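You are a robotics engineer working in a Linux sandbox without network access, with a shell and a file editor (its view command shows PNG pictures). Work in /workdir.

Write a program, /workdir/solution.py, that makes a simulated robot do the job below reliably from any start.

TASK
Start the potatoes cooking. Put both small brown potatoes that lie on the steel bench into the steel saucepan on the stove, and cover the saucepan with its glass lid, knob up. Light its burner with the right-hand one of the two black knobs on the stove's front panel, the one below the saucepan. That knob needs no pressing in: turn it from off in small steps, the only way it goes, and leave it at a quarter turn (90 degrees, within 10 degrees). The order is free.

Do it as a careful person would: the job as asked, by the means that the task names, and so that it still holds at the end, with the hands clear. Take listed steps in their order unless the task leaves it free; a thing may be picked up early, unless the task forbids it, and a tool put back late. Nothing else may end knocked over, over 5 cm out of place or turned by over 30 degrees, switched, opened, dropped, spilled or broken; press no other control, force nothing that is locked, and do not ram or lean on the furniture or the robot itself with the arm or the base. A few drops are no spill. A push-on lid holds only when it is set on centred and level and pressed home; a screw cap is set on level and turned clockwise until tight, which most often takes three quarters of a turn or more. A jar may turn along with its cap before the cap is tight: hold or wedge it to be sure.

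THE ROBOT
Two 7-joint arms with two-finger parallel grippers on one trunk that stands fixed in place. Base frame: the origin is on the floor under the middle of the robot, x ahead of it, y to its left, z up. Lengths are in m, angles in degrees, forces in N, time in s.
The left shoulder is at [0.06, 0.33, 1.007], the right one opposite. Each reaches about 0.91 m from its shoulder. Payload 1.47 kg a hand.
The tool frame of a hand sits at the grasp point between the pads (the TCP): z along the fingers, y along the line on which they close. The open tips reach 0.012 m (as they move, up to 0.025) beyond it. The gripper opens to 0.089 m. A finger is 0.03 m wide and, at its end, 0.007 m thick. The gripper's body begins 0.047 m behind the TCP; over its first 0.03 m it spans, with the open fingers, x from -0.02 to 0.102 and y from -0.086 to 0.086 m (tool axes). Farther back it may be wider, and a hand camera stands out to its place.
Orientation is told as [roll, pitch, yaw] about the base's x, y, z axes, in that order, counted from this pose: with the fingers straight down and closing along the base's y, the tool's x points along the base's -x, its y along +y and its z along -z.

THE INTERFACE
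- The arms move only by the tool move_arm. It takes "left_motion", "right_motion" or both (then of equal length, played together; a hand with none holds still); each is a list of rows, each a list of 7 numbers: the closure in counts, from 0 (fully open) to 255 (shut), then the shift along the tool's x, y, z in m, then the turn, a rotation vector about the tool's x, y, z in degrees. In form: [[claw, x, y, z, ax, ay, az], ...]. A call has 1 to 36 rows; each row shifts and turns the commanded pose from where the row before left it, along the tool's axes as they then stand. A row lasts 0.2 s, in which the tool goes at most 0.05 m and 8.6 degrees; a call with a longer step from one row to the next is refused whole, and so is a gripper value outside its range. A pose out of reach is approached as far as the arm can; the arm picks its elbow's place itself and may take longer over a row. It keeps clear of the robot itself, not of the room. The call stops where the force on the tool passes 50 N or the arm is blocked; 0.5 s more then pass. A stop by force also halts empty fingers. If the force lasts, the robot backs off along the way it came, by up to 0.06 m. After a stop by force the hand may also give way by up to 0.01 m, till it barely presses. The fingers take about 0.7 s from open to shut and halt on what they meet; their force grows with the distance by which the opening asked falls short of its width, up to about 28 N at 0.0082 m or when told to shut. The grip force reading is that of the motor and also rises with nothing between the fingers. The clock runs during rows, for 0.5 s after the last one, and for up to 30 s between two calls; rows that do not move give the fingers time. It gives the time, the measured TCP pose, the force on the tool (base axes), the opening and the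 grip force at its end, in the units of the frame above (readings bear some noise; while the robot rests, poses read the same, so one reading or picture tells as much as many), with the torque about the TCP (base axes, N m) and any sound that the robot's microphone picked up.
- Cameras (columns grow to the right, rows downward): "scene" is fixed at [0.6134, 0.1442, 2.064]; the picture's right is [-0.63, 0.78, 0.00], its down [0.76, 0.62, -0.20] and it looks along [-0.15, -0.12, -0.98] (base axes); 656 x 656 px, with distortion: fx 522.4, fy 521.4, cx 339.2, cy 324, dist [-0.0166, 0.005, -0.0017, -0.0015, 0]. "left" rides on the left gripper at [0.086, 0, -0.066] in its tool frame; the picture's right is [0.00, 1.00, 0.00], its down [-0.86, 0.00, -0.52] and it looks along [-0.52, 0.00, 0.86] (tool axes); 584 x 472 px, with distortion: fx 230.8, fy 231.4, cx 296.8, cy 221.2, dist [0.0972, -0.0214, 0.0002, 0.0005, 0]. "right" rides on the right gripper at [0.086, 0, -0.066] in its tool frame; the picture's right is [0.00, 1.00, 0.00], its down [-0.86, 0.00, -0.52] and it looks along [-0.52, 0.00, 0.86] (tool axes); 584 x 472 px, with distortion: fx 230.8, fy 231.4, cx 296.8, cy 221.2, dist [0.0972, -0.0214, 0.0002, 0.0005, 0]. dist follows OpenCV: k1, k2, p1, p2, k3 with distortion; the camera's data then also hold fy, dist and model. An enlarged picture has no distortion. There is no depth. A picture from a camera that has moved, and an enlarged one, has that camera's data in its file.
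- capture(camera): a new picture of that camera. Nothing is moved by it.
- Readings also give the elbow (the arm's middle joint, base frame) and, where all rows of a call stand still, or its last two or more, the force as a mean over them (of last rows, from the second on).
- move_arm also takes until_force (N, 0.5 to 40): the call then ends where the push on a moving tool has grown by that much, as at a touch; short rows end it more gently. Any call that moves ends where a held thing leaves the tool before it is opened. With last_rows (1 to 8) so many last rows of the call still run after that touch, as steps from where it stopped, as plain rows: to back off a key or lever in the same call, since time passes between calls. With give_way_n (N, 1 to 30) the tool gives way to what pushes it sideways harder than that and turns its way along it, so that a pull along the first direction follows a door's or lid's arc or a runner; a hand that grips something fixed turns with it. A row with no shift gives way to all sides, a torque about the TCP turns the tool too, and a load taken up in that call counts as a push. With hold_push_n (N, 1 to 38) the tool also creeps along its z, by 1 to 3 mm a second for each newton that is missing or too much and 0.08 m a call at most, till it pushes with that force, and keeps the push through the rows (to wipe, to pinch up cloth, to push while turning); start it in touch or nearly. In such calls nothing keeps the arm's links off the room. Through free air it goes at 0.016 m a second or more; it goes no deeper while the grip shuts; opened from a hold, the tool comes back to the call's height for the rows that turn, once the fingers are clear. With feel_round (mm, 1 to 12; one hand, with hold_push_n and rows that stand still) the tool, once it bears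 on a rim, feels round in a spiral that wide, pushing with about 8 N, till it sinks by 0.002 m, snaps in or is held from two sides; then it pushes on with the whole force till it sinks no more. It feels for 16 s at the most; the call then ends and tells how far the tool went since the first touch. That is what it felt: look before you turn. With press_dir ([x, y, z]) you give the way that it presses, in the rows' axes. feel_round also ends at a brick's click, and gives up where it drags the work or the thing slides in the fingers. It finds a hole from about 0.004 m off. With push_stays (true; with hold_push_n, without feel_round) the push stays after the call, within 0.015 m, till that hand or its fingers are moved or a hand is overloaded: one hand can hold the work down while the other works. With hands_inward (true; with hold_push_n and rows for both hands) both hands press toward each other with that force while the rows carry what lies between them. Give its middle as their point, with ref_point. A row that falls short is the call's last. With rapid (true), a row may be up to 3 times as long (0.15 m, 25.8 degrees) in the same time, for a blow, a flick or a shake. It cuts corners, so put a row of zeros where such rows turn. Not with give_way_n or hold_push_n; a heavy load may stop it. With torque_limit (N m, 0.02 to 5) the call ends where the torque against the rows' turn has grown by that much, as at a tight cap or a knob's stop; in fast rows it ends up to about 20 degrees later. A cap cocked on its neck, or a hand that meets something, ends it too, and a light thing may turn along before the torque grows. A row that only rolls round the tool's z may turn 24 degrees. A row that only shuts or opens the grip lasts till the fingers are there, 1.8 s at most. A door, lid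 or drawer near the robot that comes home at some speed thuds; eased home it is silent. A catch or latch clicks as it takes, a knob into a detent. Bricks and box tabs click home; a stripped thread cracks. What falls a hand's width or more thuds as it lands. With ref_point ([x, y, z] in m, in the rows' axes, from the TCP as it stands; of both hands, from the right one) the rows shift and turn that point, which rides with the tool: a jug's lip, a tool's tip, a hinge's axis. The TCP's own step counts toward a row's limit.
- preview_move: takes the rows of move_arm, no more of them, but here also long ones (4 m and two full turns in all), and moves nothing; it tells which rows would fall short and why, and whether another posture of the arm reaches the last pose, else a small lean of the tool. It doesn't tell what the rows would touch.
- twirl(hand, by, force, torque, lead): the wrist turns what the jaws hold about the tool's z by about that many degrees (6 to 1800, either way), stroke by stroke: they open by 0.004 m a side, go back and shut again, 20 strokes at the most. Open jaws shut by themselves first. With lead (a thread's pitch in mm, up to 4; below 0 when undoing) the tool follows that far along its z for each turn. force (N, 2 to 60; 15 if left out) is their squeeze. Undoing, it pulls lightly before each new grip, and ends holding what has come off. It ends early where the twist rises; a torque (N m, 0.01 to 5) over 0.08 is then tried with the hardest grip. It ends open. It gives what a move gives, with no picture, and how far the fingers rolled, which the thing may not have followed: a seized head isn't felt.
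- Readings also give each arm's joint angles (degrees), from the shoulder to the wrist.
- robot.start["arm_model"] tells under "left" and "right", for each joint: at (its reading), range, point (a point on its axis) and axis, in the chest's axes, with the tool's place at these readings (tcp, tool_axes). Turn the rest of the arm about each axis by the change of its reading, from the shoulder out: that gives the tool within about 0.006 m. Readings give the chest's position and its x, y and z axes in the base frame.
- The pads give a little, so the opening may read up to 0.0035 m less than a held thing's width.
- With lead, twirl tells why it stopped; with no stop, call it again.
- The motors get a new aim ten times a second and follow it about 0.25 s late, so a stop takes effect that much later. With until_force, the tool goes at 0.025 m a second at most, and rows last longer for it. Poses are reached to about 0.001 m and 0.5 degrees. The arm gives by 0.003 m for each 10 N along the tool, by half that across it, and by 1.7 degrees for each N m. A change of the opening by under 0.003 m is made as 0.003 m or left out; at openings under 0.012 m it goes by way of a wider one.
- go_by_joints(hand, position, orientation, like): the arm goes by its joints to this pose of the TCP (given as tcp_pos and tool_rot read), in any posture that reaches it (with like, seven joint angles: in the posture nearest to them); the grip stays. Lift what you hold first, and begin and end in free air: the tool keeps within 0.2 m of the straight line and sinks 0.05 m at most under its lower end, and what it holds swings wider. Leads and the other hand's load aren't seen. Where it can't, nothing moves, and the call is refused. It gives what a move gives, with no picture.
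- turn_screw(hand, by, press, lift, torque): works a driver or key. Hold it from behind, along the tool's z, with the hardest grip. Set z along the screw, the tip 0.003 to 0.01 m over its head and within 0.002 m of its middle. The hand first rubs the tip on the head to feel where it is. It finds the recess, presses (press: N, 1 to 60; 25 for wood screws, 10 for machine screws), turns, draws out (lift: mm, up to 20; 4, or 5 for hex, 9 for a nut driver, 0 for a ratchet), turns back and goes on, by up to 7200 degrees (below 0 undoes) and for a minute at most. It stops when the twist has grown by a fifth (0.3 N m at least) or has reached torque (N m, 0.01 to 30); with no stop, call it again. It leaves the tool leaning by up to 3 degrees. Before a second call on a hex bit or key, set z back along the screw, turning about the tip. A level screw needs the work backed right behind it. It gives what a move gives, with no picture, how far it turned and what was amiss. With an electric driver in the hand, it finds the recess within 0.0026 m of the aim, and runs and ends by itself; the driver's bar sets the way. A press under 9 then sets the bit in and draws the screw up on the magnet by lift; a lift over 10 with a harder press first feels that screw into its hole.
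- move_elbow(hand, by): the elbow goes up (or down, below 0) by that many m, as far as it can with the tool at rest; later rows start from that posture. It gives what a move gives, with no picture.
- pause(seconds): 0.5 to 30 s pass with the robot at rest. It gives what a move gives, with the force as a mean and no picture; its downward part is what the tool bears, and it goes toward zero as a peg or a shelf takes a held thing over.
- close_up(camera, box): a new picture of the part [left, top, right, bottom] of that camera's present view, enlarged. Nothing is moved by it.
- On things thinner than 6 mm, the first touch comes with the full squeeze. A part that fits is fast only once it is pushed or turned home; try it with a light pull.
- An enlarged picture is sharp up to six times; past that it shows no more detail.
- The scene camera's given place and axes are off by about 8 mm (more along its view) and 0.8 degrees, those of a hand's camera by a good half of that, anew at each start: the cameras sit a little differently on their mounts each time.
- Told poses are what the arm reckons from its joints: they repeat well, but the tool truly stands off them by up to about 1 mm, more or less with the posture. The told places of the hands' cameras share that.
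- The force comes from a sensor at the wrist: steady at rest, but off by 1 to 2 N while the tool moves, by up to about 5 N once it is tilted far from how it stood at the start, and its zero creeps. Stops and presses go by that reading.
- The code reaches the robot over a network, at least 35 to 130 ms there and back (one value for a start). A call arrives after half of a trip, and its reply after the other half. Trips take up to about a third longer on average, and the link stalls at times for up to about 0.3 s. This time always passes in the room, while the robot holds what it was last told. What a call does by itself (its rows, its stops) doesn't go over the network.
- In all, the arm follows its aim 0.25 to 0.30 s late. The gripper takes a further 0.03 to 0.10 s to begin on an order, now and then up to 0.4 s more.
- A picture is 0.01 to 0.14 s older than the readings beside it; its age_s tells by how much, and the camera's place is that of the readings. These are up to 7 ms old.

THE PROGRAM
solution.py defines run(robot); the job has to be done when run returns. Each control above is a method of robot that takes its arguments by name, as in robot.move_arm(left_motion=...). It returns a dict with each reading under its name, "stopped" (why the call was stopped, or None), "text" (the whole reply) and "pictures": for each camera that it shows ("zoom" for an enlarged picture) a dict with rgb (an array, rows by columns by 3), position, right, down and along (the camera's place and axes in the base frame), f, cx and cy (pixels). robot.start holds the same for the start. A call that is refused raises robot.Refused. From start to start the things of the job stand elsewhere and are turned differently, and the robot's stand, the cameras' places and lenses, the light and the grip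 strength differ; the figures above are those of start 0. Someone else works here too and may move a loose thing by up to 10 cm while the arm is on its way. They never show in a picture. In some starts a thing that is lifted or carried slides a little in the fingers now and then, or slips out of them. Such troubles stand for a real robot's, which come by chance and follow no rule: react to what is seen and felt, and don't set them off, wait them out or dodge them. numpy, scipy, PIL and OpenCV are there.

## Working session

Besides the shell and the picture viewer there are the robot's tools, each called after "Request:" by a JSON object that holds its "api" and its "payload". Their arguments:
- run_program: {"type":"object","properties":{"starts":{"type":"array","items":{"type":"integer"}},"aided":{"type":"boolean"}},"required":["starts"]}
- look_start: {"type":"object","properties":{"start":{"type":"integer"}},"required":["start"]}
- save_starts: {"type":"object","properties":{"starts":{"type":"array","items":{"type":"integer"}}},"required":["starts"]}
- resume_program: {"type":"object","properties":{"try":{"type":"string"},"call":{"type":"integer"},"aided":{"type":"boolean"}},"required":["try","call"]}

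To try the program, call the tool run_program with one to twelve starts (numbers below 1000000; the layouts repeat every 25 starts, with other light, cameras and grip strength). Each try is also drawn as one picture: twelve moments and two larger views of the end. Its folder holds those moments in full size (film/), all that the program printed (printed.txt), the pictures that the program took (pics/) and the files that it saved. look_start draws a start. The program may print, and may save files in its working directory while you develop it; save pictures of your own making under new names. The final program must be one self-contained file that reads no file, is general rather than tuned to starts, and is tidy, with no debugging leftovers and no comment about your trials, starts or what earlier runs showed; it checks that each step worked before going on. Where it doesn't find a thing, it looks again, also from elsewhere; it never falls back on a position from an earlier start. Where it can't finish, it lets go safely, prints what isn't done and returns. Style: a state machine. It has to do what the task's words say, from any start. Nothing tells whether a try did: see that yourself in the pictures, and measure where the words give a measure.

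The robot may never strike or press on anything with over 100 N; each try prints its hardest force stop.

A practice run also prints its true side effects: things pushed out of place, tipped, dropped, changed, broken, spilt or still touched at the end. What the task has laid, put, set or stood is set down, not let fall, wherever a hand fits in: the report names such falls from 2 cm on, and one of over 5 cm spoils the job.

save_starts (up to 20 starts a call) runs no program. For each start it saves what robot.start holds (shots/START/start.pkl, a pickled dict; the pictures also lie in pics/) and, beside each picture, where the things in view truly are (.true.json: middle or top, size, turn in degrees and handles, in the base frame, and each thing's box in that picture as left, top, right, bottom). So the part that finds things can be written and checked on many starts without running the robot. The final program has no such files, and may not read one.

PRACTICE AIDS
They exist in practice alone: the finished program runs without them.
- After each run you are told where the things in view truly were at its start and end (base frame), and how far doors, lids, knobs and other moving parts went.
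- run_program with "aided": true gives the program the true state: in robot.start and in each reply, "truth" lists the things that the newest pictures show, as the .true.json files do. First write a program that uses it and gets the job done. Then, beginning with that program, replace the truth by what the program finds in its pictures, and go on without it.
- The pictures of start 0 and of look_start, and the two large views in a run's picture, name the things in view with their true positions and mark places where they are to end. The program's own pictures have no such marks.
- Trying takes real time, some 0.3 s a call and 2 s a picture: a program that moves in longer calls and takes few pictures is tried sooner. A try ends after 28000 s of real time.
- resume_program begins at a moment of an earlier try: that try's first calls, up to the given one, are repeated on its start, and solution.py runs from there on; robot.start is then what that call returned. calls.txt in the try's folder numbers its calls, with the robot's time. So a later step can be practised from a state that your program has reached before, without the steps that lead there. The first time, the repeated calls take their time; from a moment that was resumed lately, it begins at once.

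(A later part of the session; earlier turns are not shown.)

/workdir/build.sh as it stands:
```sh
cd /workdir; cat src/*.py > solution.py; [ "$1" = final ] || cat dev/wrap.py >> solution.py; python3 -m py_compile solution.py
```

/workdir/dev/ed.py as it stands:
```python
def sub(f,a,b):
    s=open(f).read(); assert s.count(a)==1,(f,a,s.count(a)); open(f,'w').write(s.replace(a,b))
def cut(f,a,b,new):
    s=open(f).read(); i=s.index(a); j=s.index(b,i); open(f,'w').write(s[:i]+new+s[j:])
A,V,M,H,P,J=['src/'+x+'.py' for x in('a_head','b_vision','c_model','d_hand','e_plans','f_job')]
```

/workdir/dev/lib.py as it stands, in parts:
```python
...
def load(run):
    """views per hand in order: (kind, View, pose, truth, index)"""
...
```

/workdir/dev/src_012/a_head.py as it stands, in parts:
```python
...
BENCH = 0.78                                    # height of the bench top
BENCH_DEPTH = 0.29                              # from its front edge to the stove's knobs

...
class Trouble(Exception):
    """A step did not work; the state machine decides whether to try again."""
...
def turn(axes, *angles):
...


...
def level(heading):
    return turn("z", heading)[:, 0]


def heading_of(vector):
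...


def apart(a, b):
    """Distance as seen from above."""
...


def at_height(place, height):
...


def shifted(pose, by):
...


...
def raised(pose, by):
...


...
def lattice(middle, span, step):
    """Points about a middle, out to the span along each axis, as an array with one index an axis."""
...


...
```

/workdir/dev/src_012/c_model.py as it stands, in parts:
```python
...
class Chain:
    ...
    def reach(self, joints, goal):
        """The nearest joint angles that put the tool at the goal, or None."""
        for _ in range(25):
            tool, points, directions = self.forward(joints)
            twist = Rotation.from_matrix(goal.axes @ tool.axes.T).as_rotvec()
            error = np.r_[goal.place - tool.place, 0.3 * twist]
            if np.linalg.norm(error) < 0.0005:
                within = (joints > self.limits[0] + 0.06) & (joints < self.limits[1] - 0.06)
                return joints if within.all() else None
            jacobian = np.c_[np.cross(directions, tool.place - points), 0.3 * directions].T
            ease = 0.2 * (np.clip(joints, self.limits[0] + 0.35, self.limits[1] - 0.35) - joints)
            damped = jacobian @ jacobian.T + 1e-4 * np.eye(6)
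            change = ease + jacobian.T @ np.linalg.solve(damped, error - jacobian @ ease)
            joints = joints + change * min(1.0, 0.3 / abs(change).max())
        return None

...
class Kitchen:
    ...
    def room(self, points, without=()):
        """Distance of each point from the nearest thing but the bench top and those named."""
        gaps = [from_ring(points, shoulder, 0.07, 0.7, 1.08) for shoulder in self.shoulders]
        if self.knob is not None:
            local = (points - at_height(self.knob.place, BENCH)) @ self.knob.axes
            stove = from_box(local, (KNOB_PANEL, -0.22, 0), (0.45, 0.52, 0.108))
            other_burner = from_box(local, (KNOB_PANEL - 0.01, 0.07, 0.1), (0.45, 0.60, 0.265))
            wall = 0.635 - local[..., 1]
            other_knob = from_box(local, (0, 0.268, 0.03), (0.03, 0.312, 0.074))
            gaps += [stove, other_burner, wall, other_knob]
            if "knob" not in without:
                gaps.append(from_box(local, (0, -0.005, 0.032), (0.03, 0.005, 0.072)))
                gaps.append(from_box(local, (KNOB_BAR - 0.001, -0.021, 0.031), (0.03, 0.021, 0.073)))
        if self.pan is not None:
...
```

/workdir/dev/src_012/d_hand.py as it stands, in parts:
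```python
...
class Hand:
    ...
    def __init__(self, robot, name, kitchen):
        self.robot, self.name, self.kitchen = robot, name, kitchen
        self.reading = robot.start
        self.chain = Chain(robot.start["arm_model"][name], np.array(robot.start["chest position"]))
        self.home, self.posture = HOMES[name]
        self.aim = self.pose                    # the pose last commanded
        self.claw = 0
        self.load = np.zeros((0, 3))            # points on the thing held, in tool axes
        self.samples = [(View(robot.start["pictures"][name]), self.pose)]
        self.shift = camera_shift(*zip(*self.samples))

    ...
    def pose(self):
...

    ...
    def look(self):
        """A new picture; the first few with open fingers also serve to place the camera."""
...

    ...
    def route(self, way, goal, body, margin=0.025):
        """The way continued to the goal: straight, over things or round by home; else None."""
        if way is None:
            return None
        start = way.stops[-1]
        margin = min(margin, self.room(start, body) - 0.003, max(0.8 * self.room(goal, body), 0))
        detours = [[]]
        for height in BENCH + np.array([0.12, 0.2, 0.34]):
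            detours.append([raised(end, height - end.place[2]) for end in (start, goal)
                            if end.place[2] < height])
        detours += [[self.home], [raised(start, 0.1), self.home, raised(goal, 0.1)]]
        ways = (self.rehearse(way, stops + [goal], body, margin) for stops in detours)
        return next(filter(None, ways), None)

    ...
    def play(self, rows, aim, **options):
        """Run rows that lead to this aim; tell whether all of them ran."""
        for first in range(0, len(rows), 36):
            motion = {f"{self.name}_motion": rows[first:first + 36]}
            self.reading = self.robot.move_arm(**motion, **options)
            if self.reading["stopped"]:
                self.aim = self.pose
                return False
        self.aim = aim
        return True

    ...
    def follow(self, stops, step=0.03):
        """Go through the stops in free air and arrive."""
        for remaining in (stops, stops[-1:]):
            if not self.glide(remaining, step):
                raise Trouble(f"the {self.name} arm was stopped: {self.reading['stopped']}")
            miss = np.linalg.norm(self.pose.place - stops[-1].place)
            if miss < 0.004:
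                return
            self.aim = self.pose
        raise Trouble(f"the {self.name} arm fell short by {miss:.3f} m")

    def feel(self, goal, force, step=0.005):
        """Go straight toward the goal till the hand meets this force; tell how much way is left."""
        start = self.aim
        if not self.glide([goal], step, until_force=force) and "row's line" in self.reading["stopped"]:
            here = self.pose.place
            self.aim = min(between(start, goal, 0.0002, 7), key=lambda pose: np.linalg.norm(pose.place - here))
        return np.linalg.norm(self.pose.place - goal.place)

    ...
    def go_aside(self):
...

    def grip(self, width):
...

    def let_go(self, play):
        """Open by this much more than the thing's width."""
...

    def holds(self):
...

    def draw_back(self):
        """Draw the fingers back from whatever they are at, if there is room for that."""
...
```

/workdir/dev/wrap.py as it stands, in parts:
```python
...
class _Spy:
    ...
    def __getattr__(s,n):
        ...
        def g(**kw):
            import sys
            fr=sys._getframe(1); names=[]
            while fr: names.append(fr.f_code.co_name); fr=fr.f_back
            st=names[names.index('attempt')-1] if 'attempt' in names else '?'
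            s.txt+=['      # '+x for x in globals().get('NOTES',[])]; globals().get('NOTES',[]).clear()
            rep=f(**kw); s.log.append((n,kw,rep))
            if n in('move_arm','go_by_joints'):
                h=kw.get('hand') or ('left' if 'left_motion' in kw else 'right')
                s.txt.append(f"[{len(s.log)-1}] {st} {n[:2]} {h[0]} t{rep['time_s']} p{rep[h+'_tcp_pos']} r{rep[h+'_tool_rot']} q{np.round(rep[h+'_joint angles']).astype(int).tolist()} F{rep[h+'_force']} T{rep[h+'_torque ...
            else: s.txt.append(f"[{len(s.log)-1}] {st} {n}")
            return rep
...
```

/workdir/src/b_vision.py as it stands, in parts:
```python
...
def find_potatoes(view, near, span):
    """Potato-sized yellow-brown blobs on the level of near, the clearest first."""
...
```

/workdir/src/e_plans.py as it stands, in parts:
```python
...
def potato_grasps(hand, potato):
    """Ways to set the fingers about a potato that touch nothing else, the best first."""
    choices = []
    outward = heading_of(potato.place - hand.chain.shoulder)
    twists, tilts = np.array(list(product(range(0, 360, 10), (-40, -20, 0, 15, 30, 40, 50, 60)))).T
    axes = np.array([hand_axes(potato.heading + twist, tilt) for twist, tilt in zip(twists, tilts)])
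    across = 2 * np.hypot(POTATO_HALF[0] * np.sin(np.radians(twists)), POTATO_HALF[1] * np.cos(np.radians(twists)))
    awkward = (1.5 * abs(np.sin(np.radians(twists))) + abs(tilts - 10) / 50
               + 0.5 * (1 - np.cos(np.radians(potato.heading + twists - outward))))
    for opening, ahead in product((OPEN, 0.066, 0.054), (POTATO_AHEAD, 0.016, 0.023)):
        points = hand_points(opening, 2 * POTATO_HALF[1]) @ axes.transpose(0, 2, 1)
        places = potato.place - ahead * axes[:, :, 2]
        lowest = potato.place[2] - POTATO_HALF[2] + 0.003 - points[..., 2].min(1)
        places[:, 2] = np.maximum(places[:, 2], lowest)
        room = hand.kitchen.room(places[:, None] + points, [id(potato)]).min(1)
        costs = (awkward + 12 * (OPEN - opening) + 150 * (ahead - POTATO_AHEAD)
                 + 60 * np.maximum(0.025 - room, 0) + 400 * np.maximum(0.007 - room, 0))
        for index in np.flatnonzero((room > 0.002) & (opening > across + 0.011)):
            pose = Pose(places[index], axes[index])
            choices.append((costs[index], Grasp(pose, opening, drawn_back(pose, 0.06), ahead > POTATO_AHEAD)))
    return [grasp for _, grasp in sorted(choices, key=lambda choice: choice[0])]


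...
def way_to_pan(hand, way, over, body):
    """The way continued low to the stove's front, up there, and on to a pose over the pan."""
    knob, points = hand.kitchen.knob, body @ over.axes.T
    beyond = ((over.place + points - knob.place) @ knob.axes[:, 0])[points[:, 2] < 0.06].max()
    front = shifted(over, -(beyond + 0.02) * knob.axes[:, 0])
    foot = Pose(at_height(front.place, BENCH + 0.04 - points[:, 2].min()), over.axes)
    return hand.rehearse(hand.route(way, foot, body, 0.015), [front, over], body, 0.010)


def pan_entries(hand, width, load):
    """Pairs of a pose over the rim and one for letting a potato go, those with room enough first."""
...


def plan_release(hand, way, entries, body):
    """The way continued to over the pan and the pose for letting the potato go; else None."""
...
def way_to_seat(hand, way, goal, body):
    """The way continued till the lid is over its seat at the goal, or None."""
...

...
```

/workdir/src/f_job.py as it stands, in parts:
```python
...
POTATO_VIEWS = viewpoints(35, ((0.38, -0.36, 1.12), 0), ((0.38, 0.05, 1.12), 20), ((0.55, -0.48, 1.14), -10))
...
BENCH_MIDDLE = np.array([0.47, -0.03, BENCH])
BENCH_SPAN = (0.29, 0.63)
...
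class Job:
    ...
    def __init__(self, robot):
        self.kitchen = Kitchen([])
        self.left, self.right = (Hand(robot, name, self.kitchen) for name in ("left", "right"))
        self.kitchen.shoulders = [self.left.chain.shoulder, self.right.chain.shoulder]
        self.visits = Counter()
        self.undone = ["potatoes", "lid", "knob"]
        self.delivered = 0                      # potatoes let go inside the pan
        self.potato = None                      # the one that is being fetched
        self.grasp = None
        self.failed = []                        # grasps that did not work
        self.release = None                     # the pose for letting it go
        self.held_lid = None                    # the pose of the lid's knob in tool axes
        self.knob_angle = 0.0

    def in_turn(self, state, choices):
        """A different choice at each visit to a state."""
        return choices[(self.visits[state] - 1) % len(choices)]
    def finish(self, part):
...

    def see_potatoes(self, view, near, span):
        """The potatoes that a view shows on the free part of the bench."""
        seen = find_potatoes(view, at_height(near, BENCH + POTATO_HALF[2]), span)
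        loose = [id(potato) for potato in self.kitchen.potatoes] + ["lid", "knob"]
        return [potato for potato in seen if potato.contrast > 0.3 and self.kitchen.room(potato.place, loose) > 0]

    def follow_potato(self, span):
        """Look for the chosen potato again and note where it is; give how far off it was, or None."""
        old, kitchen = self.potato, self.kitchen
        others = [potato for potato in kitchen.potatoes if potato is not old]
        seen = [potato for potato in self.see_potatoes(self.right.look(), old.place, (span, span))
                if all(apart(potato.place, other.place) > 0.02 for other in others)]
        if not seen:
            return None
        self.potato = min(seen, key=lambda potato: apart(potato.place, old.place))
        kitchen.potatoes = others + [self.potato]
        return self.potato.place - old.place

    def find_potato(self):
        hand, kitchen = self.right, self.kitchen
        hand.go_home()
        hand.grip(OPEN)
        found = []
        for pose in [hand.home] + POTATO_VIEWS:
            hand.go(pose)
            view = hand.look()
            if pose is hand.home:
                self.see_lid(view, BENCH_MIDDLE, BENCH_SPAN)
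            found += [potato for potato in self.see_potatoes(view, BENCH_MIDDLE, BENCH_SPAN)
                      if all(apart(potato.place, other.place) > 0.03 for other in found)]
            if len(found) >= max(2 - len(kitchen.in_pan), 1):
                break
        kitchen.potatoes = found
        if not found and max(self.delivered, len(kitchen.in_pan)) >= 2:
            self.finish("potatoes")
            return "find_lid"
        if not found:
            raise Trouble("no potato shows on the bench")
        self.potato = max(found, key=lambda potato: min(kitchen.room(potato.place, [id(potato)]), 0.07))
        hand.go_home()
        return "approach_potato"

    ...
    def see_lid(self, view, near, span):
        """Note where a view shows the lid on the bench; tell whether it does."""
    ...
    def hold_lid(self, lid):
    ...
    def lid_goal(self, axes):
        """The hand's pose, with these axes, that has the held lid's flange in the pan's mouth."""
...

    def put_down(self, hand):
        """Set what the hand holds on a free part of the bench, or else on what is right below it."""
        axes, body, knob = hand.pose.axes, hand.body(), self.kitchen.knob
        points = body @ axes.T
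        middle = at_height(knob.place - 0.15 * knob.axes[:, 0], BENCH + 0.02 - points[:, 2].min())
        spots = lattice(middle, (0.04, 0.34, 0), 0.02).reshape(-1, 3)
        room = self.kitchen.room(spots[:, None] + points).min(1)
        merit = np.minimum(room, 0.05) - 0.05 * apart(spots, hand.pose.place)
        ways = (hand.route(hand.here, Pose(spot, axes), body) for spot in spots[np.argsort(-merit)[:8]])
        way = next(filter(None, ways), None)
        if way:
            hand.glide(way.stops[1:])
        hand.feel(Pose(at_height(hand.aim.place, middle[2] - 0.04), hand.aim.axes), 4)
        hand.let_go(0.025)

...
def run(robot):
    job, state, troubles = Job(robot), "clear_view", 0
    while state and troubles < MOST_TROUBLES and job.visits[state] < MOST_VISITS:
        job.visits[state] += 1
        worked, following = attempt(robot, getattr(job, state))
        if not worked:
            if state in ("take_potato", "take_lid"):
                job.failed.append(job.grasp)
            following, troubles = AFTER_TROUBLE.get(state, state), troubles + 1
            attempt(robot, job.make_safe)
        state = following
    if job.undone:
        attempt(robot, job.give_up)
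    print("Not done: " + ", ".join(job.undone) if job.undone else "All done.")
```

```bash
cd /workdir && cat > /tmp/e.py <<'EOF'
exec(open('dev/ed.py').read())
sub(M,'''        """The nearest joint angles that put the tool at the goal, or None."""
        for _ in range(25):''','''        """The nearest joint angles that put the tool at the goal and none nearer its end, or None."""
        low = np.minimum(self.limits[0] + 0.06, joints - 0.001)
        high = np.maximum(self.limits[1] - 0.06, joints + 0.001)
        for _ in range(25):''')
sub(M,'''                within = (joints > self.limits[0] + 0.06) & (joints < self.limits[1] - 0.06)
                return joints if within.all() else None
''','''                return joints if ((low < joints) & (joints < high)).all() else None
''')
sub(H,'''        for height in BENCH + np.array([0.12, 0.2, 0.34]):''','''        for height in sorted([BENCH + 0.12, BENCH + 0.2, BENCH + 0.34, start.place[2]]):''')
cut(J,'''    def put_down(self, hand):''','''    print("Not done''','''    def after_trouble(self, state):
        """The state that follows when this one has not worked, or None to stop."""
        if state in ("take_potato", "take_lid"):
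            self.failed.append(self.grasp)
        if self.visits["make_safe"] >= MOST_TROUBLES:
            self.resume = "give_up"
        elif state != "make_safe":
            self.resume = AFTER_TROUBLE.get(state, state)
        return "make_safe" if self.visits["make_safe"] < MOST_TROUBLES + 4 else None

    def put_down(self, hand):
        """Set what the hand holds on a free part of the bench."""
        axes, body, knob = hand.pose.axes, hand.body(), self.kitchen.knob
        points = body @ axes.T
        middle = at_height(knob.place - 0.15 * knob.axes[:, 0], BENCH + 0.02 - points[:, 2].min())
        spots = lattice(middle, (0.04, 0.34, 0), 0.02).reshape(-1, 3)
        room = self.kitchen.room(spots[:, None] + points).min(1)
        merit = np.minimum(room, 0.05) - 0.05 * apart(spots, hand.pose.place)
        ways = (hand.route(hand.here, Pose(spot, axes), body) for spot in spots[np.argsort(-merit)[:40:4]])
        way = next(filter(None, ways), None)
        if way is None:
            hand.draw_back()
            raise Trouble("no way leads to a free part of the bench")
        hand.follow(way.stops[1:])
        hand.feel(raised(hand.aim, -0.04), 4)
        hand.let_go(0.025)

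    def make_safe(self):
        """Leave both hands empty and clear of things."""
        for hand in (self.left, self.right):
            hand.aim = hand.pose
            if hand.holds():
                self.put_down(hand)
            hand.load = hand.load[:0]
            if hand.pose.place[2] < PAN_RIM + 0.09:
                hand.draw_back()
        return self.resume

    def give_up(self):
        self.left.go_aside()
        self.right.go_aside()
        return None


def run(robot):
    job, state = Job(robot), "clear_view"
    while state:
        job.visits[state] += 1
        try:
            if job.visits[state] > MOST_VISITS:
                raise Trouble("this has been tried too often")
            state = getattr(job, state)()
        except (Trouble, robot.Refused) as trouble:
            print(f"{state}: {trouble}")
            state = job.after_trouble(state)
''')
sub(J,'''        self.knob_angle = 0.0

    def in_turn''','''        self.knob_angle = 0.0
        self.resume = None                      # the state to go on with once the hands are safe

    def in_turn''')
sub('dev/wrap.py',"st=names[names.index('attempt')-1] if 'attempt' in names else '?'","st=names[names.index('run')-1]")
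EOF
python3 /tmp/e.py && cat > dev/resume_a.py <<'EOF'

# ---- dev: resume in the middle of a logged try
import pickle
_Job=Job
class Job(_Job):
    def __init__(s,robot):
        log=pickle.load(open('/workdir/runs/013_start53/log.pkl','rb')); now=robot.start; robot.start=log[0][2]
        _Job.__init__(s,robot)
        for h in (s.left,s.right): h.reading=now; h.aim=h.pose
        K=np.array([0.575,0,0.832]); k=s.kitchen
        k.knob=Pose(K+[-0.016,0,0],np.eye(3)); k.pan=at_height(K+[0.175,-0.056,0],PAN_RIM); k.handle=level(-125); k.bowl=at_height(K+[0.055,-0.35,0],BOWL_RIM)
        s.finish('potatoes'); s.left.claw=255
        s.hold_lid(Pose(s.left.pose.place+s.left.pose.axes@LID_HELD,np.eye(3)))
    def clear_view(s):
        s.resume=s.after_trouble('carry_lid') and s.resume; return 'make_safe'
EOF
cat src/*.py dev/resume_a.py dev/wrap.py > solution.py; python3 -m py_compile solution.py
```

```text
(no output)
```

Request:
{"api": "resume_program", "payload": {"try": "013_start53", "call": 95}}

```text
start 53: the program ran to its end; ended at 334 s after 52 calls; force stops 0; side effects: none; picture: runs/016_start53/film.png
truly, at the start (base frame, m): new potato middle [0.424, -0.046, 0.796], turned -142.0 degrees; saucepan middle [0.702, -0.124, 0.967], turned -125.0 degrees; new potato middle [0.48, -0.381, 0.796], turned 124.0 degrees; saucepan lid middle [0.44, 0.254, 0.809], turned -100.0 degrees; right knob of the stove middle [0.575, 0.0, 0.832], turned to 0.0 degrees (shut 0.0, open 160.0)
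truly, at the end (base frame, m): new potato middle [0.776, -0.028, 0.945], turned -102.0 degrees; saucepan middle [0.702, -0.124, 0.967], turned -125.0 degrees; new potato middle [0.763, -0.1, 0.943], turned -110.0 degrees; saucepan lid middle [0.75, -0.057, 1.033], turned -85.0 degrees; right knob of the stove middle [0.575, 0.0, 0.832], turned to 89.3 degrees (shut 0.0, open 160.0); wooden wok spatula middle [0.696, 0.239, 0.998], turned -106.0 degrees; right pan support middle [0.75, -0.056, 0.898], turned -90.0 degrees; left knob of the stove middle [0.575, 0.29, 0.832], turned to 0.0 degrees (shut 0.0, open 160.0); chip of garlic middle [0.602, -0.33, 0.797], turned 166.0 degrees; piece of spring onion middle [0.613, -0.33, 0.793], turned 148.0 degrees; wok middle [0.75, 0.35, 0.969], turned -90.0 degrees; piece of spring onion middle [0.615, -0.339, 0.797], turned 53.0 degrees; piece of spring onion middle [0.623, -0.323, 0.792], turned -64.0 degrees; chip of garlic middle [0.599, -0.349, 0.794], turned -61.0 degrees; white bowl with a dark rim middle [0.63, -0.35, 0.81], turned -90.0 degrees; piece of spring onion middle [0.632, -0.322, 0.792], turned 40.0 degrees
truly, parts that move: right knob of the stove turns from 0 (shut) to 160 (open) degrees: 0 at the start, 0 to 89.8 on the way, 89.3 at the end; left knob of the stove turns from 0 (shut) to 160 (open) degrees: 0 at the start, 0 to 0 on the way, 0 at the end
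All done.
```

```bash
cd /workdir && cut -c1-200 runs/016_start53/trace.txt | head -42
```

```text
[1] make_safe mo l t236.7 p[0.4272 -0.0801 0.8647] r[0.6 38.0 150.7] q[154 -49 -97 130 -105 51 90] F[0.1 0.2 -2.8] T[0.0 0.03 -0.01] w0.0407 
[2] make_safe mo l t238.8 p[0.4288 -0.0801 0.8432] r[0.2 38.0 150.6] q[156 -51 -100 130 -108 51 92] F[0.1 0.2 -2.3] T[0.04 0.0 -0.01] w0.0407 STOP stopped in row 7 (left hand): the force on the tool c
[3] make_safe mo l t240.1 p[0.4284 -0.0805 0.8434] r[0.8 38.1 150.9] q[156 -51 -100 130 -109 51 93] F[0.1 0.2 0.3] T[0.0 0.03 0.0] w0.066 
[4] make_safe mo l t241.9 p[0.4009 -0.0652 0.8854] r[0.8 38.1 150.9] q[147 -46 -89 136 -101 51 91] F[0.1 0.0 -0.1] T[0.0 0.01 -0.01] w0.066 
[5] find_lid mo l t245.3 p[0.4038 0.0178 1.1703] r[0.9 38.1 150.9] q[123 -53 -44 121 -66 78 56] F[0.2 -0.2 0.1] T[0.02 0.03 0.01] w0.066 
[6] find_lid go l t248.3 p[0.4199 0.2702 1.1499] r[0.2 34.8 170.1] q[10 -48 0 140 0 54 -1] F[0.0 -0.1 0.0] T[0.01 0.0 0.02] w0.066 
[7] find_lid mo l t249.6 p[0.42 0.2702 1.1497] r[0.2 34.7 170.1] q[10 -48 0 140 0 54 -1] F[0.0 -0.1 0.2] T[0.01 0.01 0.02] w0.0888 
[8] find_lid capture
      # lid [ 0.435  -0.0815  0.8315] 1.08
[9] sight_pan mo l t256.7 p[0.6628 -0.007 1.1216] r[0.2 49.9 151.0] q[18 11 12 102 -6 17 4] F[-0.1 0.2 -0.5] T[-0.03 -0.05 -0.01] w0.0888 
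[10] sight_pan capture
      # pan [ 0.7515 -0.0575  1.012 ] 0.51
[11] sight_pan mo l t261.1 p[0.4197 0.2699 1.15] r[0.1 35.0 170.1] q[9 -48 0 140 1 53 -1] F[-0.1 0.0 0.2] T[-0.01 0.0 0.01] w0.0888 
[12] approach_lid mo l t265.4 p[0.4124 -0.0681 0.897] r[0.1 36.2 150.3] q[-61 -11 108 140 -30 3 50] F[0.1 -0.1 0.2] T[0.01 0.02 0.03] w0.0888 
[13] approach_lid capture
      # lid [ 0.4335 -0.083   0.8315] 1.25
[14] take_lid mo l t267.4 p[0.4106 -0.0695 0.8966] r[0.0 36.3 150.2] q[-61 -11 108 140 -30 3 51] F[0.1 0.1 0.0] T[-0.01 0.01 -0.01] w0.0888 
[15] take_lid mo l t270.4 p[0.4311 -0.0812 0.8433] r[0.0 36.2 150.2] q[-86 -22 132 137 -22 -6 46] F[-0.1 0.0 0.2] T[0.01 0.01 0.01] w0.0888 
[16] take_lid capture
      # lid fit [ 0.4325 -0.0828  0.8337] d[-0.001   0.0003  0.0022] [-0.     -0.3451] 1.60
[17] take_lid mo l t273.0 p[0.4299 -0.0807 0.8435] r[0.1 36.3 150.2] q[-85 -22 132 137 -22 -6 46] F[0.2 0.0 0.2] T[0.01 0.03 0.01] w0.0888 
[18] take_lid mo l t274.3 p[0.4299 -0.0807 0.8436] r[0.1 36.3 150.2] q[-85 -22 132 137 -22 -6 46] F[-0.2 0.0 0.5] T[0.01 0.02 0.01] w0.0407 
[19] take_lid mo l t276.1 p[0.43 -0.0809 0.8799] r[0.1 36.2 150.2] q[-79 -16 126 136 -23 0 45] F[0.0 0.0 -2.9] T[0.01 0.01 0.0] w0.0407 
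[20] carry_lid mo l t281.0 p[0.7478 -0.0559 1.0921] r[-0.2 35.9 150.5] q[8 50 50 48 -45 58 16] F[0.0 0.1 -2.5] T[-0.02 0.02 0.01] w0.0407 
[21] set_lid capture
      # lid fit [ 0.7499 -0.0571  1.0809] d[-0.0005  0.0003  0.0015] [-0.3451 -0.3451] 1.64
[22] set_lid mo l t287.3 p[0.7487 -0.0557 1.068] r[0.0 36.1 150.7] q[5 50 49 54 -46 54 18] F[-0.3 0.2 -1.4] T[0.0 0.0 0.0] w0.0407 STOP stopped in row 15 (left hand): the force on the tool changed by 
[23] set_lid mo l t288.6 p[0.7489 -0.0557 1.0681] r[0.0 36.3 150.7] q[5 50 49 54 -46 53 18] F[0.0 -0.1 0.1] T[0.01 0.01 0.0] w0.0888 
[24] set_lid mo l t290.2 p[0.728 -0.0446 1.12] r[0.1 36.3 150.8] q[3 44 51 56 -42 58 17] F[0.0 0.0 0.2] T[0.0 0.01 0.01] w0.0888 
[25] check_lid capture
      # lid fit [ 0.7515 -0.0573  1.0575] d[ 0.0008 -0.0005  0.002 ] [-0.3451 -0.    ] 1.65
[26] change_hands mo l t296.2 p[0.4194 0.2696 1.1493] r[-0.3 35.1 169.9] q[-26 -54 22 138 31 61 -26] F[0.0 0.1 0.2] T[-0.01 0.02 0.0] w0.0888 
[27] change_hands go l t297.8 p[0.4198 0.2698 1.1498] r[0.0 34.9 170.3] q[10 -48 0 140 0 53 0] F[-0.2 0.1 0.1] T[-0.01 -0.01 0.01] w0.0888 
[28] change_hands mo l t299.5 p[0.3798 0.3999 1.1701] r[0.0 25.1 179.9] q[2 -48 -11 130 -5 72 -6] F[0.0 -0.2 0.3] T[0.02 0.01 0.02] w0.0888 
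[29] change_hands go r t301.2 p[0.4504 -0.1493 1.1398] r[-0.1 39.9 -160.3] q[58 -41 -24 137 -35 46 31] F[-0.5 0.9 -0.8] T[-0.08 -0.12 -0.13] w0.0883 
[30] check_knob mo r t305.0 p[0.4954 -0.0005 0.8632] r[-0.2 77.8 179.7] q[41 21 14 135 -119 69 156] F[-1.0 0.8 -1.2] T[-0.06 -0.2 -0.17] w0.0883 
[31] check_knob capture
[32] check_knob close_up
      # angle 0.20810912094044676
[33] turn_knob mo r t307.9 p[0.4952 -0.0007 0.8619] r[-0.1 77.8 179.9] q[41 21 14 135 -119 69 156] F[-1.0 0.8 -1.3] T[-0.05 -0.2 -0.15] w0.0239 
[34] turn_knob mo r t308.9 p[0.5198 -0.0003 0.8418] r[-0.2 77.9 179.7] q[40 26 13 131 -123 69 157] F[-0.8 0.7 -1.3] T[-0.05 -0.21 -0.14] w0.0239 
[35] turn_knob mo r t310.8 p[0.5447 -0.0004 0.8368] r[-0.1 77.8 179.8] q[39 29 12 128 -125 67 157] F[-1.2 0.4 -1.5] T[-0.04 -0.25 -0.11] w0.0239 
```

```bash
cd /workdir && python3 - <<'EOF'
import pickle,glob,numpy as np,collections
c=collections.Counter()
for f in sorted(glob.glob('runs/0[01]*/log.pkl')):
    log=pickle.load(open(f,'rb'))
    for i,(n,kw,rep) in enumerate(log[1:],1):
        for l in rep['text'].split('\n'):
            if 'reach' in l or 'longer' in l:
                m=kw.get('left_motion') or kw.get('right_motion') or []
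                print(f[5:-8],i,n,len(m),rep['stopped'],l[:200])
EOF
```

```text
Traceback (most recent call last):
  File "<stdin>", line 5, in <module>
ValueError: too many values to unpack (expected 3)
```

```bash
cd /workdir && python3 - <<'EOF'
import pickle,glob,numpy as np,collections
c=collections.Counter()
for f in sorted(glob.glob('runs/0[01]*/log.pkl')):
    log=pickle.load(open(f,'rb'))
    if len(log[1])!=3: continue
    for i,(n,kw,rep) in enumerate(log[1:],1):
        if rep.get('stopped'): c[rep['stopped'].split(':',1)[-1][:150]]+=1
        for l in rep['text'].split('\n'):
            if 'reach' in l or 'longer' in l:
                m=kw.get('left_motion') or kw.get('right_motion') or []
                print(f[5:-8],i,n,len(m),rep['stopped'],l[:200])
for k,v in c.most_common(): print(v,k)
EOF
```

```text
013_start53 96 move_arm 36 None left hand out of reach, approached as far as the arm can: row 1 (row 1: joint 1 at its end (1 is at the shoulder); short by 0.005 m and 0.0 degrees)
013_start53 97 move_arm 17 None left hand out of reach, approached as far as the arm can: row 1 (row 1: joint 1 at its end (1 is at the shoulder); short by 0.005 m and 0.0 degrees)
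72  the force on the tool changed by as much as was asked; the commanded pose now lies on the row's line, as far along as the tool got
4  the held thing left the tool; the commanded pose is now the measured one
```

```bash
cd /workdir && cat > /tmp/e.py <<'EOF'
exec(open('dev/ed.py').read())
sub(H,'''            if self.reading["stopped"]:
                self.aim = self.pose
                return False
''','''            self.halt = self.reading["stopped"] or ("out of reach" if "out of reach" in self.reading["text"] else "")
            if self.halt:
                self.aim = self.pose
                return False
''')
sub(H,'''arm was stopped: {self.reading['stopped']}")''','''arm was stopped: {self.halt}")''')
sub(H,'''and "row's line" in self.reading["stopped"]:''','''and "row's line" in self.halt:''')
sub(H,'''        self.claw = 0
''','''        self.halt = ""                          # why the last move was cut short
        self.claw = 0
''')
sub(J,'''            hand.aim = hand.pose
''','')
EOF
python3 /tmp/e.py && cat > dev/inject_b.py <<'EOF'

# ---- dev fault injection B
import time as _t
_Job=Job
class Job(_Job):
    def carry_potato(s):
        if s.visits['carry_potato']==1:
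            h=s.right; way,_=plan_release(h,h.here,pan_entries(h,h.width,h.load),h.body())
            front,over=way.stops[-2:]; k=s.kitchen
            at=shifted(front,k.knob.axes[:,0]*(0.055-(front.place+front.axes[:,2]*0.01-k.knob.place)@k.knob.axes[:,0]))
            h.follow(way.stops[1:-1]+[at]); print('INJECT drop potato at',h.pose.place)
            h.grip(0.06); h.grip(0); h.robot.pause(seconds=3); r=h.robot.capture(camera='scene'); print([t['centre'] for t in r['truth'] if 'potato' in t['name']]); raise Trouble('injected drop')
        return _Job.carry_potato(s)
    def carry_lid(s):
        if s.visits['carry_lid']==1:
            h=s.left; swing = heading_of(s.kitchen.pan - h.chain.shoulder) - heading_of(h.aim.axes[:, 2])
            way = way_to_seat(h, h.here, s.lid_goal(turn("z", swing) @ h.aim.axes), h.body())
            h.follow(way.stops[1:-1]); print('INJECT drop lid at',h.pose.place)
            h.grip(0.06); h.grip(0); h.robot.pause(seconds=3); r=h.robot.capture(camera='scene'); print([t['centre'] for t in r['truth'] if 'lid' in t['name']]); raise Trouble('injected drop')
        return _Job.carry_lid(s)
EOF
cat src/*.py dev/inject_b.py dev/wrap.py > solution.py; python3 -m py_compile solution.py
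```

```text
(no output)
```

Request:
{"api": "run_program", "payload": {"starts": [51,52,55,56], "aided": true}}

```text
start 51: the program ran to its end; ended at 377 s after 162 calls; force stops 0; side effects: none; picture: runs/017_start51/film.png
truly, at the start (base frame, m): new potato middle [0.354, -0.146, 0.796], turned 44.0 degrees; saucepan middle [0.702, -0.174, 0.967], turned -125.0 degrees; new potato middle [0.344, -0.29, 0.796], turned -127.0 degrees; saucepan lid middle [0.435, 0.301, 0.809], turned -30.0 degrees; right knob of the stove middle [0.575, -0.05, 0.832], turned to 0.0 degrees (shut 0.0, open 160.0)
truly, at the end (base frame, m): new potato middle [0.783, -0.099, 0.944], turned 70.0 degrees; saucepan middle [0.702, -0.174, 0.967], turned -125.0 degrees; new potato middle [0.628, 0.118, 0.904], turned -176.0 degrees; saucepan lid middle [0.435, 0.301, 0.809], turned -30.0 degrees; right knob of the stove middle [0.575, -0.05, 0.832], turned to 0.0 degrees (shut 0.0, open 160.0); wooden wok spatula middle [0.696, 0.189, 0.998], turned -106.0 degrees; left knob of the stove middle [0.575, 0.24, 0.832], turned to 0.0 degrees (shut 0.0, open 160.0); chip of garlic middle [0.599, -0.399, 0.794], turned -61.0 degrees; chip of garlic middle [0.603, -0.416, 0.794], turned -31.0 degrees; white bowl with a dark rim middle [0.63, -0.4, 0.81], turned -90.0 degrees; piece of spring onion middle [0.615, -0.406, 0.796], turned -26.0 degrees; piece of spring onion middle [0.615, -0.389, 0.797], turned 53.0 degrees; wok middle [0.75, 0.3, 0.969], turned -90.0 degrees; chip of garlic middle [0.607, -0.403, 0.79], turned -94.0 degrees; piece of spring onion middle [0.616, -0.428, 0.794], turned 126.0 degrees; chip of garlic middle [0.623,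 -0.395, 0.794], turned -107.0 degrees
truly, parts that move: right knob of the stove turns from 0 (shut) to 160 (open) degrees: 0 at the start, 0 to 0 on the way, 0 at the end; left knob of the stove turns from 0 (shut) to 160 (open) degrees: 0 at the start, 0 to 0 on the way, 0 at the end
INJECT drop potato at [ 0.6096 -0.065   1.0609]
[[0.354, -0.146, 0.796], [0.628, 0.118, 0.904]]
carry_potato: injected drop
find_potato: no potato shows on the bench
find_potato: no potato shows on the bench
find_potato: no potato shows on the bench
find_potato: no potato shows on the bench
find_potato: no potato shows on the bench
find_potato: no potato shows on the bench
find_potato: no potato shows on the bench
find_potato: no potato shows on the bench
find_potato: no potato shows on the bench
find_potato: no potato shows on the bench
find_potato: no potato shows on the bench
find_potato: no potato shows on the bench
Not done: potatoes, lid, knob

start 52: the program ran to its end; ended at 387 s after 163 calls; force stops 0; side effects: potato was dropped, not set down; new potato was let fall 14 cm into its place; picture: runs/017_start52/film.png
truly, at the start (base frame, m): new potato middle [0.27, 0.078, 0.796], turned -105.0 degrees; saucepan middle [0.652, -0.124, 0.967], turned -125.0 degrees; new potato middle [0.332, -0.364, 0.796], turned -42.0 degrees; saucepan lid middle [0.411, 0.413, 0.809], turned 109.0 degrees; right knob of the stove middle [0.525, 0.0, 0.832], turned to 0.0 degrees (shut 0.0, open 160.0)
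truly, at the end (base frame, m): new potato middle [0.728, -0.046, 0.944], turned -60.0 degrees; saucepan middle [0.652, -0.124, 0.967], turned -125.0 degrees; new potato middle [0.56, -0.026, 0.906], turned 67.0 degrees; saucepan lid middle [0.411, 0.413, 0.809], turned 109.0 degrees; right knob of the stove middle [0.525, 0.0, 0.832], turned to 0.0 degrees (shut 0.0, open 160.0); wooden wok spatula middle [0.646, 0.239, 0.998], turned -106.0 degrees; wok middle [0.7, 0.35, 0.969], turned -90.0 degrees; left knob of the stove middle [0.525, 0.29, 0.832], turned to 0.0 degrees (shut 0.0, open 160.0); sliver of ginger middle [0.662, 0.264, 0.93], turned -64.0 degrees; slice of ginger middle [0.702, 0.406, 0.923], turned -25.0 degrees; chip of garlic middle [0.549, -0.349, 0.794], turned -61.0 degrees; white bowl with a dark rim middle [0.58, -0.35, 0.81], turned -90.0 degrees; sliver of ginger middle [0.694, 0.289, 0.926], turned -46.0 degrees; piece of spring onion middle [0.566, -0.378, 0.794], turned 126.0 degrees; piece of spring onion middle [0.565, -0.356, 0.796], turned -26.0 degrees; piece of spring onion middle [0.565, -0.339, 0.797], turned 53.0 degrees
truly, parts that move: right knob of the stove turns from 0 (shut) to 160 (open) degrees: 0 at the start, 0 to 0 on the way, 0 at the end; left knob of the stove turns from 0 (shut) to 160 (open) degrees: 0 at the start, 0 to 0 on the way, 0 at the end
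INJECT drop potato at [ 0.5549 -0.0403  1.0572]
[[0.27, 0.078, 0.796], [0.56, -0.026, 0.906]]
carry_potato: injected drop
find_potato: no potato shows on the bench
find_potato: no potato shows on the bench
find_potato: no potato shows on the bench
find_potato: no potato shows on the bench
find_potato: no potato shows on the bench
find_potato: no potato shows on the bench
find_potato: no potato shows on the bench
find_potato: no potato shows on the bench
find_potato: no potato shows on the bench
find_potato: no potato shows on the bench
find_potato: no potato shows on the bench
find_potato: no potato shows on the bench
Not done: potatoes, lid, knob

start 55: the program ran to its end; ended at 388 s after 165 calls; force stops 0; side effects: potato was dropped, not set down; new potato was let fall 14 cm into its place; picture: runs/017_start55/film.png
truly, at the start (base frame, m): new potato middle [0.407, -0.268, 0.796], turned -48.0 degrees; saucepan middle [0.702, -0.074, 0.967], turned -125.0 degrees; new potato middle [0.497, -0.289, 0.796], turned -71.0 degrees; saucepan lid middle [0.49, 0.165, 0.809], turned -166.0 degrees; right knob of the stove middle [0.575, 0.05, 0.832], turned to 0.0 degrees (shut 0.0, open 160.0)
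truly, at the end (base frame, m): new potato middle [0.778, 0.006, 0.944], turned 7.0 degrees; saucepan middle [0.702, -0.074, 0.967], turned -125.0 degrees; new potato middle [0.61, 0.019, 0.906], turned -7.0 degrees; saucepan lid middle [0.49, 0.165, 0.809], turned -166.0 degrees; right knob of the stove middle [0.575, 0.05, 0.832], turned to 0.0 degrees (shut 0.0, open 160.0); wooden wok spatula middle [0.696, 0.289, 0.998], turned -106.0 degrees; left knob of the stove middle [0.575, 0.34, 0.832], turned to 0.0 degrees (shut 0.0, open 160.0); sliver of ginger middle [0.712, 0.314, 0.93], turned -64.0 degrees; wok middle [0.75, 0.4, 0.969], turned -90.0 degrees; sliver of ginger middle [0.739, 0.363, 0.923], turned 167.0 degrees; chip of garlic middle [0.603, -0.316, 0.794], turned -31.0 degrees; chip of garlic middle [0.599, -0.299, 0.794], turned -61.0 degrees; sliver of ginger middle [0.744, 0.339, 0.926], turned -46.0 degrees; piece of spring onion middle [0.616, -0.328, 0.794], turned 126.0 degrees; white bowl with a dark rim middle [0.63, -0.3, 0.81], turned -90.0 degrees; piece of spring onion middle [0.615, -0.306, 0.796], turned -26.0 degrees
truly, parts that move: right knob of the stove turns from 0 (shut) to 160 (open) degrees: 0 at the start, 0 to 0 on the way, 0 at the end; left knob of the stove turns from 0 (shut) to 160 (open) degrees: 0 at the start, 0 to 0 on the way, 0 at the end; top drawer slides from 0 (shut) to 475 (open) mm: 0 at the start, 0 to 0 on the way, 0 at the end
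INJECT drop potato at [0.6101 0.0265 1.0604]
[[0.407, -0.268, 0.796], [0.61, 0.019, 0.906]]
carry_potato: injected drop
find_potato: no potato shows on the bench
find_potato: no potato shows on the bench
find_potato: no potato shows on the bench
find_potato: no potato shows on the bench
find_potato: no potato shows on the bench
find_potato: no potato shows on the bench
find_potato: no potato shows on the bench
find_potato: no potato shows on the bench
find_potato: no potato shows on the bench
find_potato: no potato shows on the bench
find_potato: no potato shows on the bench
find_potato: no potato shows on the bench
Not done: potatoes, lid, knob

start 56: the program ran to its end; ended at 378 s after 164 calls; force stops 0; side effects: potato was dropped, not set down; new potato was let fall 13 cm into its place; picture: runs/017_start56/film.png
truly, at the start (base frame, m): new potato middle [0.544, -0.062, 0.796], turned 17.0 degrees; saucepan middle [0.752, -0.124, 0.967], turned -125.0 degrees; new potato middle [0.571, -0.202, 0.796], turned -55.0 degrees; saucepan lid middle [0.452, 0.202, 0.809], turned -28.0 degrees; right knob of the stove middle [0.625, 0.0, 0.832], turned to 0.0 degrees (shut 0.0, open 160.0)
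truly, at the end (base frame, m): new potato middle [0.674, -0.045, 0.909], turned 41.0 degrees; saucepan middle [0.752, -0.124, 0.967], turned -125.0 degrees; new potato middle [0.838, -0.054, 0.941], turned -53.0 degrees; saucepan lid middle [0.452, 0.202, 0.809], turned -28.0 degrees; right knob of the stove middle [0.625, 0.0, 0.832], turned to 0.0 degrees (shut 0.0, open 160.0); left knob of the stove middle [0.625, 0.29, 0.832], turned to 0.0 degrees (shut 0.0, open 160.0); wooden wok spatula middle [0.746, 0.239, 0.998], turned -106.0 degrees
truly, parts that move: right knob of the stove turns from 0 (shut) to 160 (open) degrees: 0 at the start, 0 to 0 on the way, 0 at the end; left knob of the stove turns from 0 (shut) to 160 (open) degrees: 0 at the start, 0 to 0 on the way, 0 at the end
INJECT drop potato at [ 0.6577 -0.0203  1.0625]
[[0.674, -0.045, 0.909], [0.571, -0.202, 0.796]]
carry_potato: injected drop
find_potato: no potato shows on the bench
find_potato: no potato shows on the bench
find_potato: no potato shows on the bench
find_potato: no potato shows on the bench
find_potato: no potato shows on the bench
find_potato: no potato shows on the bench
find_potato: no potato shows on the bench
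find_potato: no potato shows on the bench
find_potato: no potato shows on the bench
find_potato: no potato shows on the bench
find_potato: no potato shows on the bench
find_potato: no potato shows on the bench
Not done: potatoes, lid, knob
```

```bash
cd /workdir && for s in 51 52 55 56; do grep -n "find_potato capture" runs/017_start$s/trace.txt | tail -4 | head -1; done; python3 - <<'EOF'
import pickle,numpy as np,cv2,re
ims=[]
for s in (51,52,55,56):
    log=pickle.load(open(f'runs/017_start{s}/log.pkl','rb'))
    idx=[int(re.match(r'\[(\d+)',l).group(1)) for l in open(f'runs/017_start{s}/trace.txt') if 'find_potato capture' in l][-4:]
    ims.append(np.hstack([log[idx[i]][2]['pictures']['right']['rgb'] for i in (0,2)]))
cv2.imwrite('v/a.png',cv2.resize(np.vstack(ims)[...,::-1],None,fx=.8,fy=.8,interpolation=cv2.INTER_AREA))
EOF
```

```text
229:[154] find_potato capture
230:[154] find_potato capture
231:[156] find_potato capture
230:[155] find_potato capture
```

View /workdir/v/a.png

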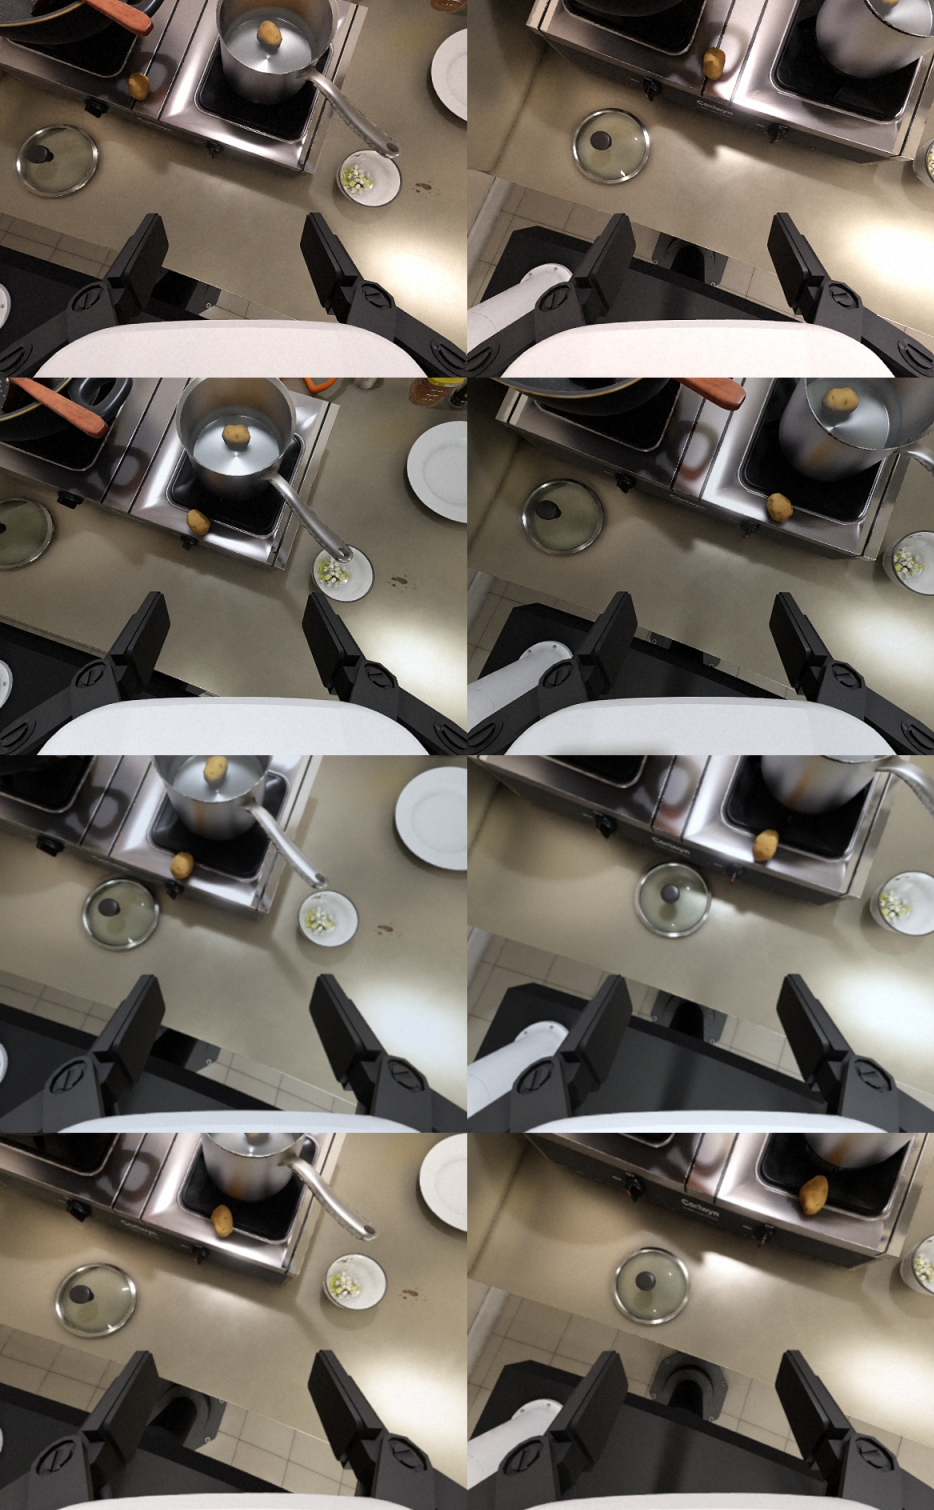

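```bash
cd /workdir && cat > /tmp/e.py <<'EOF'
exec(open('dev/ed.py').read())
sub(A,'''BENCH_DEPTH = 0.29 ''','''STOVE_TOP = BENCH + 0.108
BENCH_DEPTH = 0.29 ''')
sub(M,'''(0.45, 0.52, 0.108))''','''(0.45, 0.52, STOVE_TOP - BENCH))''')
sub(P,'''    foot = Pose(at_height(front.place, BENCH + 0.04 - points[:, 2].min()), over.axes)
''','''    height = max(BENCH + 0.04 - points[:, 2].min(), way.stops[-1].place[2])
    foot = Pose(at_height(front.place, height), over.axes)
''')
sub(P,'''    for opening, ahead in product((OPEN, 0.066, 0.054), (POTATO_AHEAD, 0.016, 0.023)):''',
'''    shallower = (0.016, 0.023) if potato.place[2] < STOVE_TOP else ()
    for opening, ahead in product((OPEN, 0.066, 0.054), (POTATO_AHEAD, *shallower)):''')
cut(J,'''    def see_potatoes(self''','''    def follow_potato''','''    def see_potatoes(self, view, near, span):
        """The potatoes that a view shows on the level of near, clear of the pan and the stove."""
        kitchen = self.kitchen
        loose = [id(potato) for potato in kitchen.potatoes] + ["lid", "knob"]
        return [potato for potato in find_potatoes(view, near, span)
                if potato.contrast > 0.3 and kitchen.room(potato.place, loose) > 0
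                and apart(potato.place, kitchen.pan) > PAN_RADIUS]

    def see_fallen_potatoes(self, view):
        """The potatoes that a view shows on the stove's top, in front of the pan."""
        knob = self.kitchen.knob
        ledge = at_height(knob.place + knob.axes @ (0.08, -0.07, 0), STOVE_TOP + POTATO_HALF[2])
        return [potato for potato in self.see_potatoes(view, ledge, (0.11, 0.19))
                if KNOB_PANEL < (potato.place - knob.place) @ knob.axes[:, 0] < 0.13]

''')
cut(J,'''        found = []
        for pose in [hand.home] + POTATO_VIEWS:''','''        kitchen.potatoes = found''','''        found, bench = [], BENCH_MIDDLE + POTATO_HALF[2] * UP
        for pose in [hand.home] + POTATO_VIEWS:
            hand.go(pose)
            view = hand.look()
            if pose is hand.home:
                self.see_lid(view, BENCH_MIDDLE, BENCH_SPAN)
                fallen = self.see_fallen_potatoes(view)
            found += [potato for potato in self.see_potatoes(view, bench, BENCH_SPAN)
                      if all(apart(potato.place, other.place) > 0.03 for other in found)]
            if len(found) >= max(2 - len(kitchen.in_pan), 1):
                break
        else:
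            found = found or fallen
''')
sub(J,'''"no potato shows on the bench"''','''"no potato shows on the bench or the stove"''')
EOF
python3 /tmp/e.py && cat src/*.py dev/inject_b.py dev/wrap.py > solution.py; python3 -m py_compile solution.py; sed -n '/def find_potato/,/def approach_potato/p' src/f_job.py
```

```text
    def find_potato(self):
        hand, kitchen = self.right, self.kitchen
        hand.go_home()
        hand.grip(OPEN)
        found, bench = [], BENCH_MIDDLE + POTATO_HALF[2] * UP
        for pose in [hand.home] + POTATO_VIEWS:
            hand.go(pose)
            view = hand.look()
            if pose is hand.home:
                self.see_lid(view, BENCH_MIDDLE, BENCH_SPAN)
                fallen = self.see_fallen_potatoes(view)
            found += [potato for potato in self.see_potatoes(view, bench, BENCH_SPAN)
                      if all(apart(potato.place, other.place) > 0.03 for other in found)]
            if len(found) >= max(2 - len(kitchen.in_pan), 1):
                break
        else:
            found = found or fallen
        kitchen.potatoes = found
        if not found and max(self.delivered, len(kitchen.in_pan)) >= 2:
            self.finish("potatoes")
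            return "find_lid"
        if not found:
            raise Trouble("no potato shows on the bench or the stove")
        self.potato = max(found, key=lambda potato: min(kitchen.room(potato.place, [id(potato)]), 0.07))
        hand.go_home()
        return "approach_potato"

    def approach_potato(self):
```

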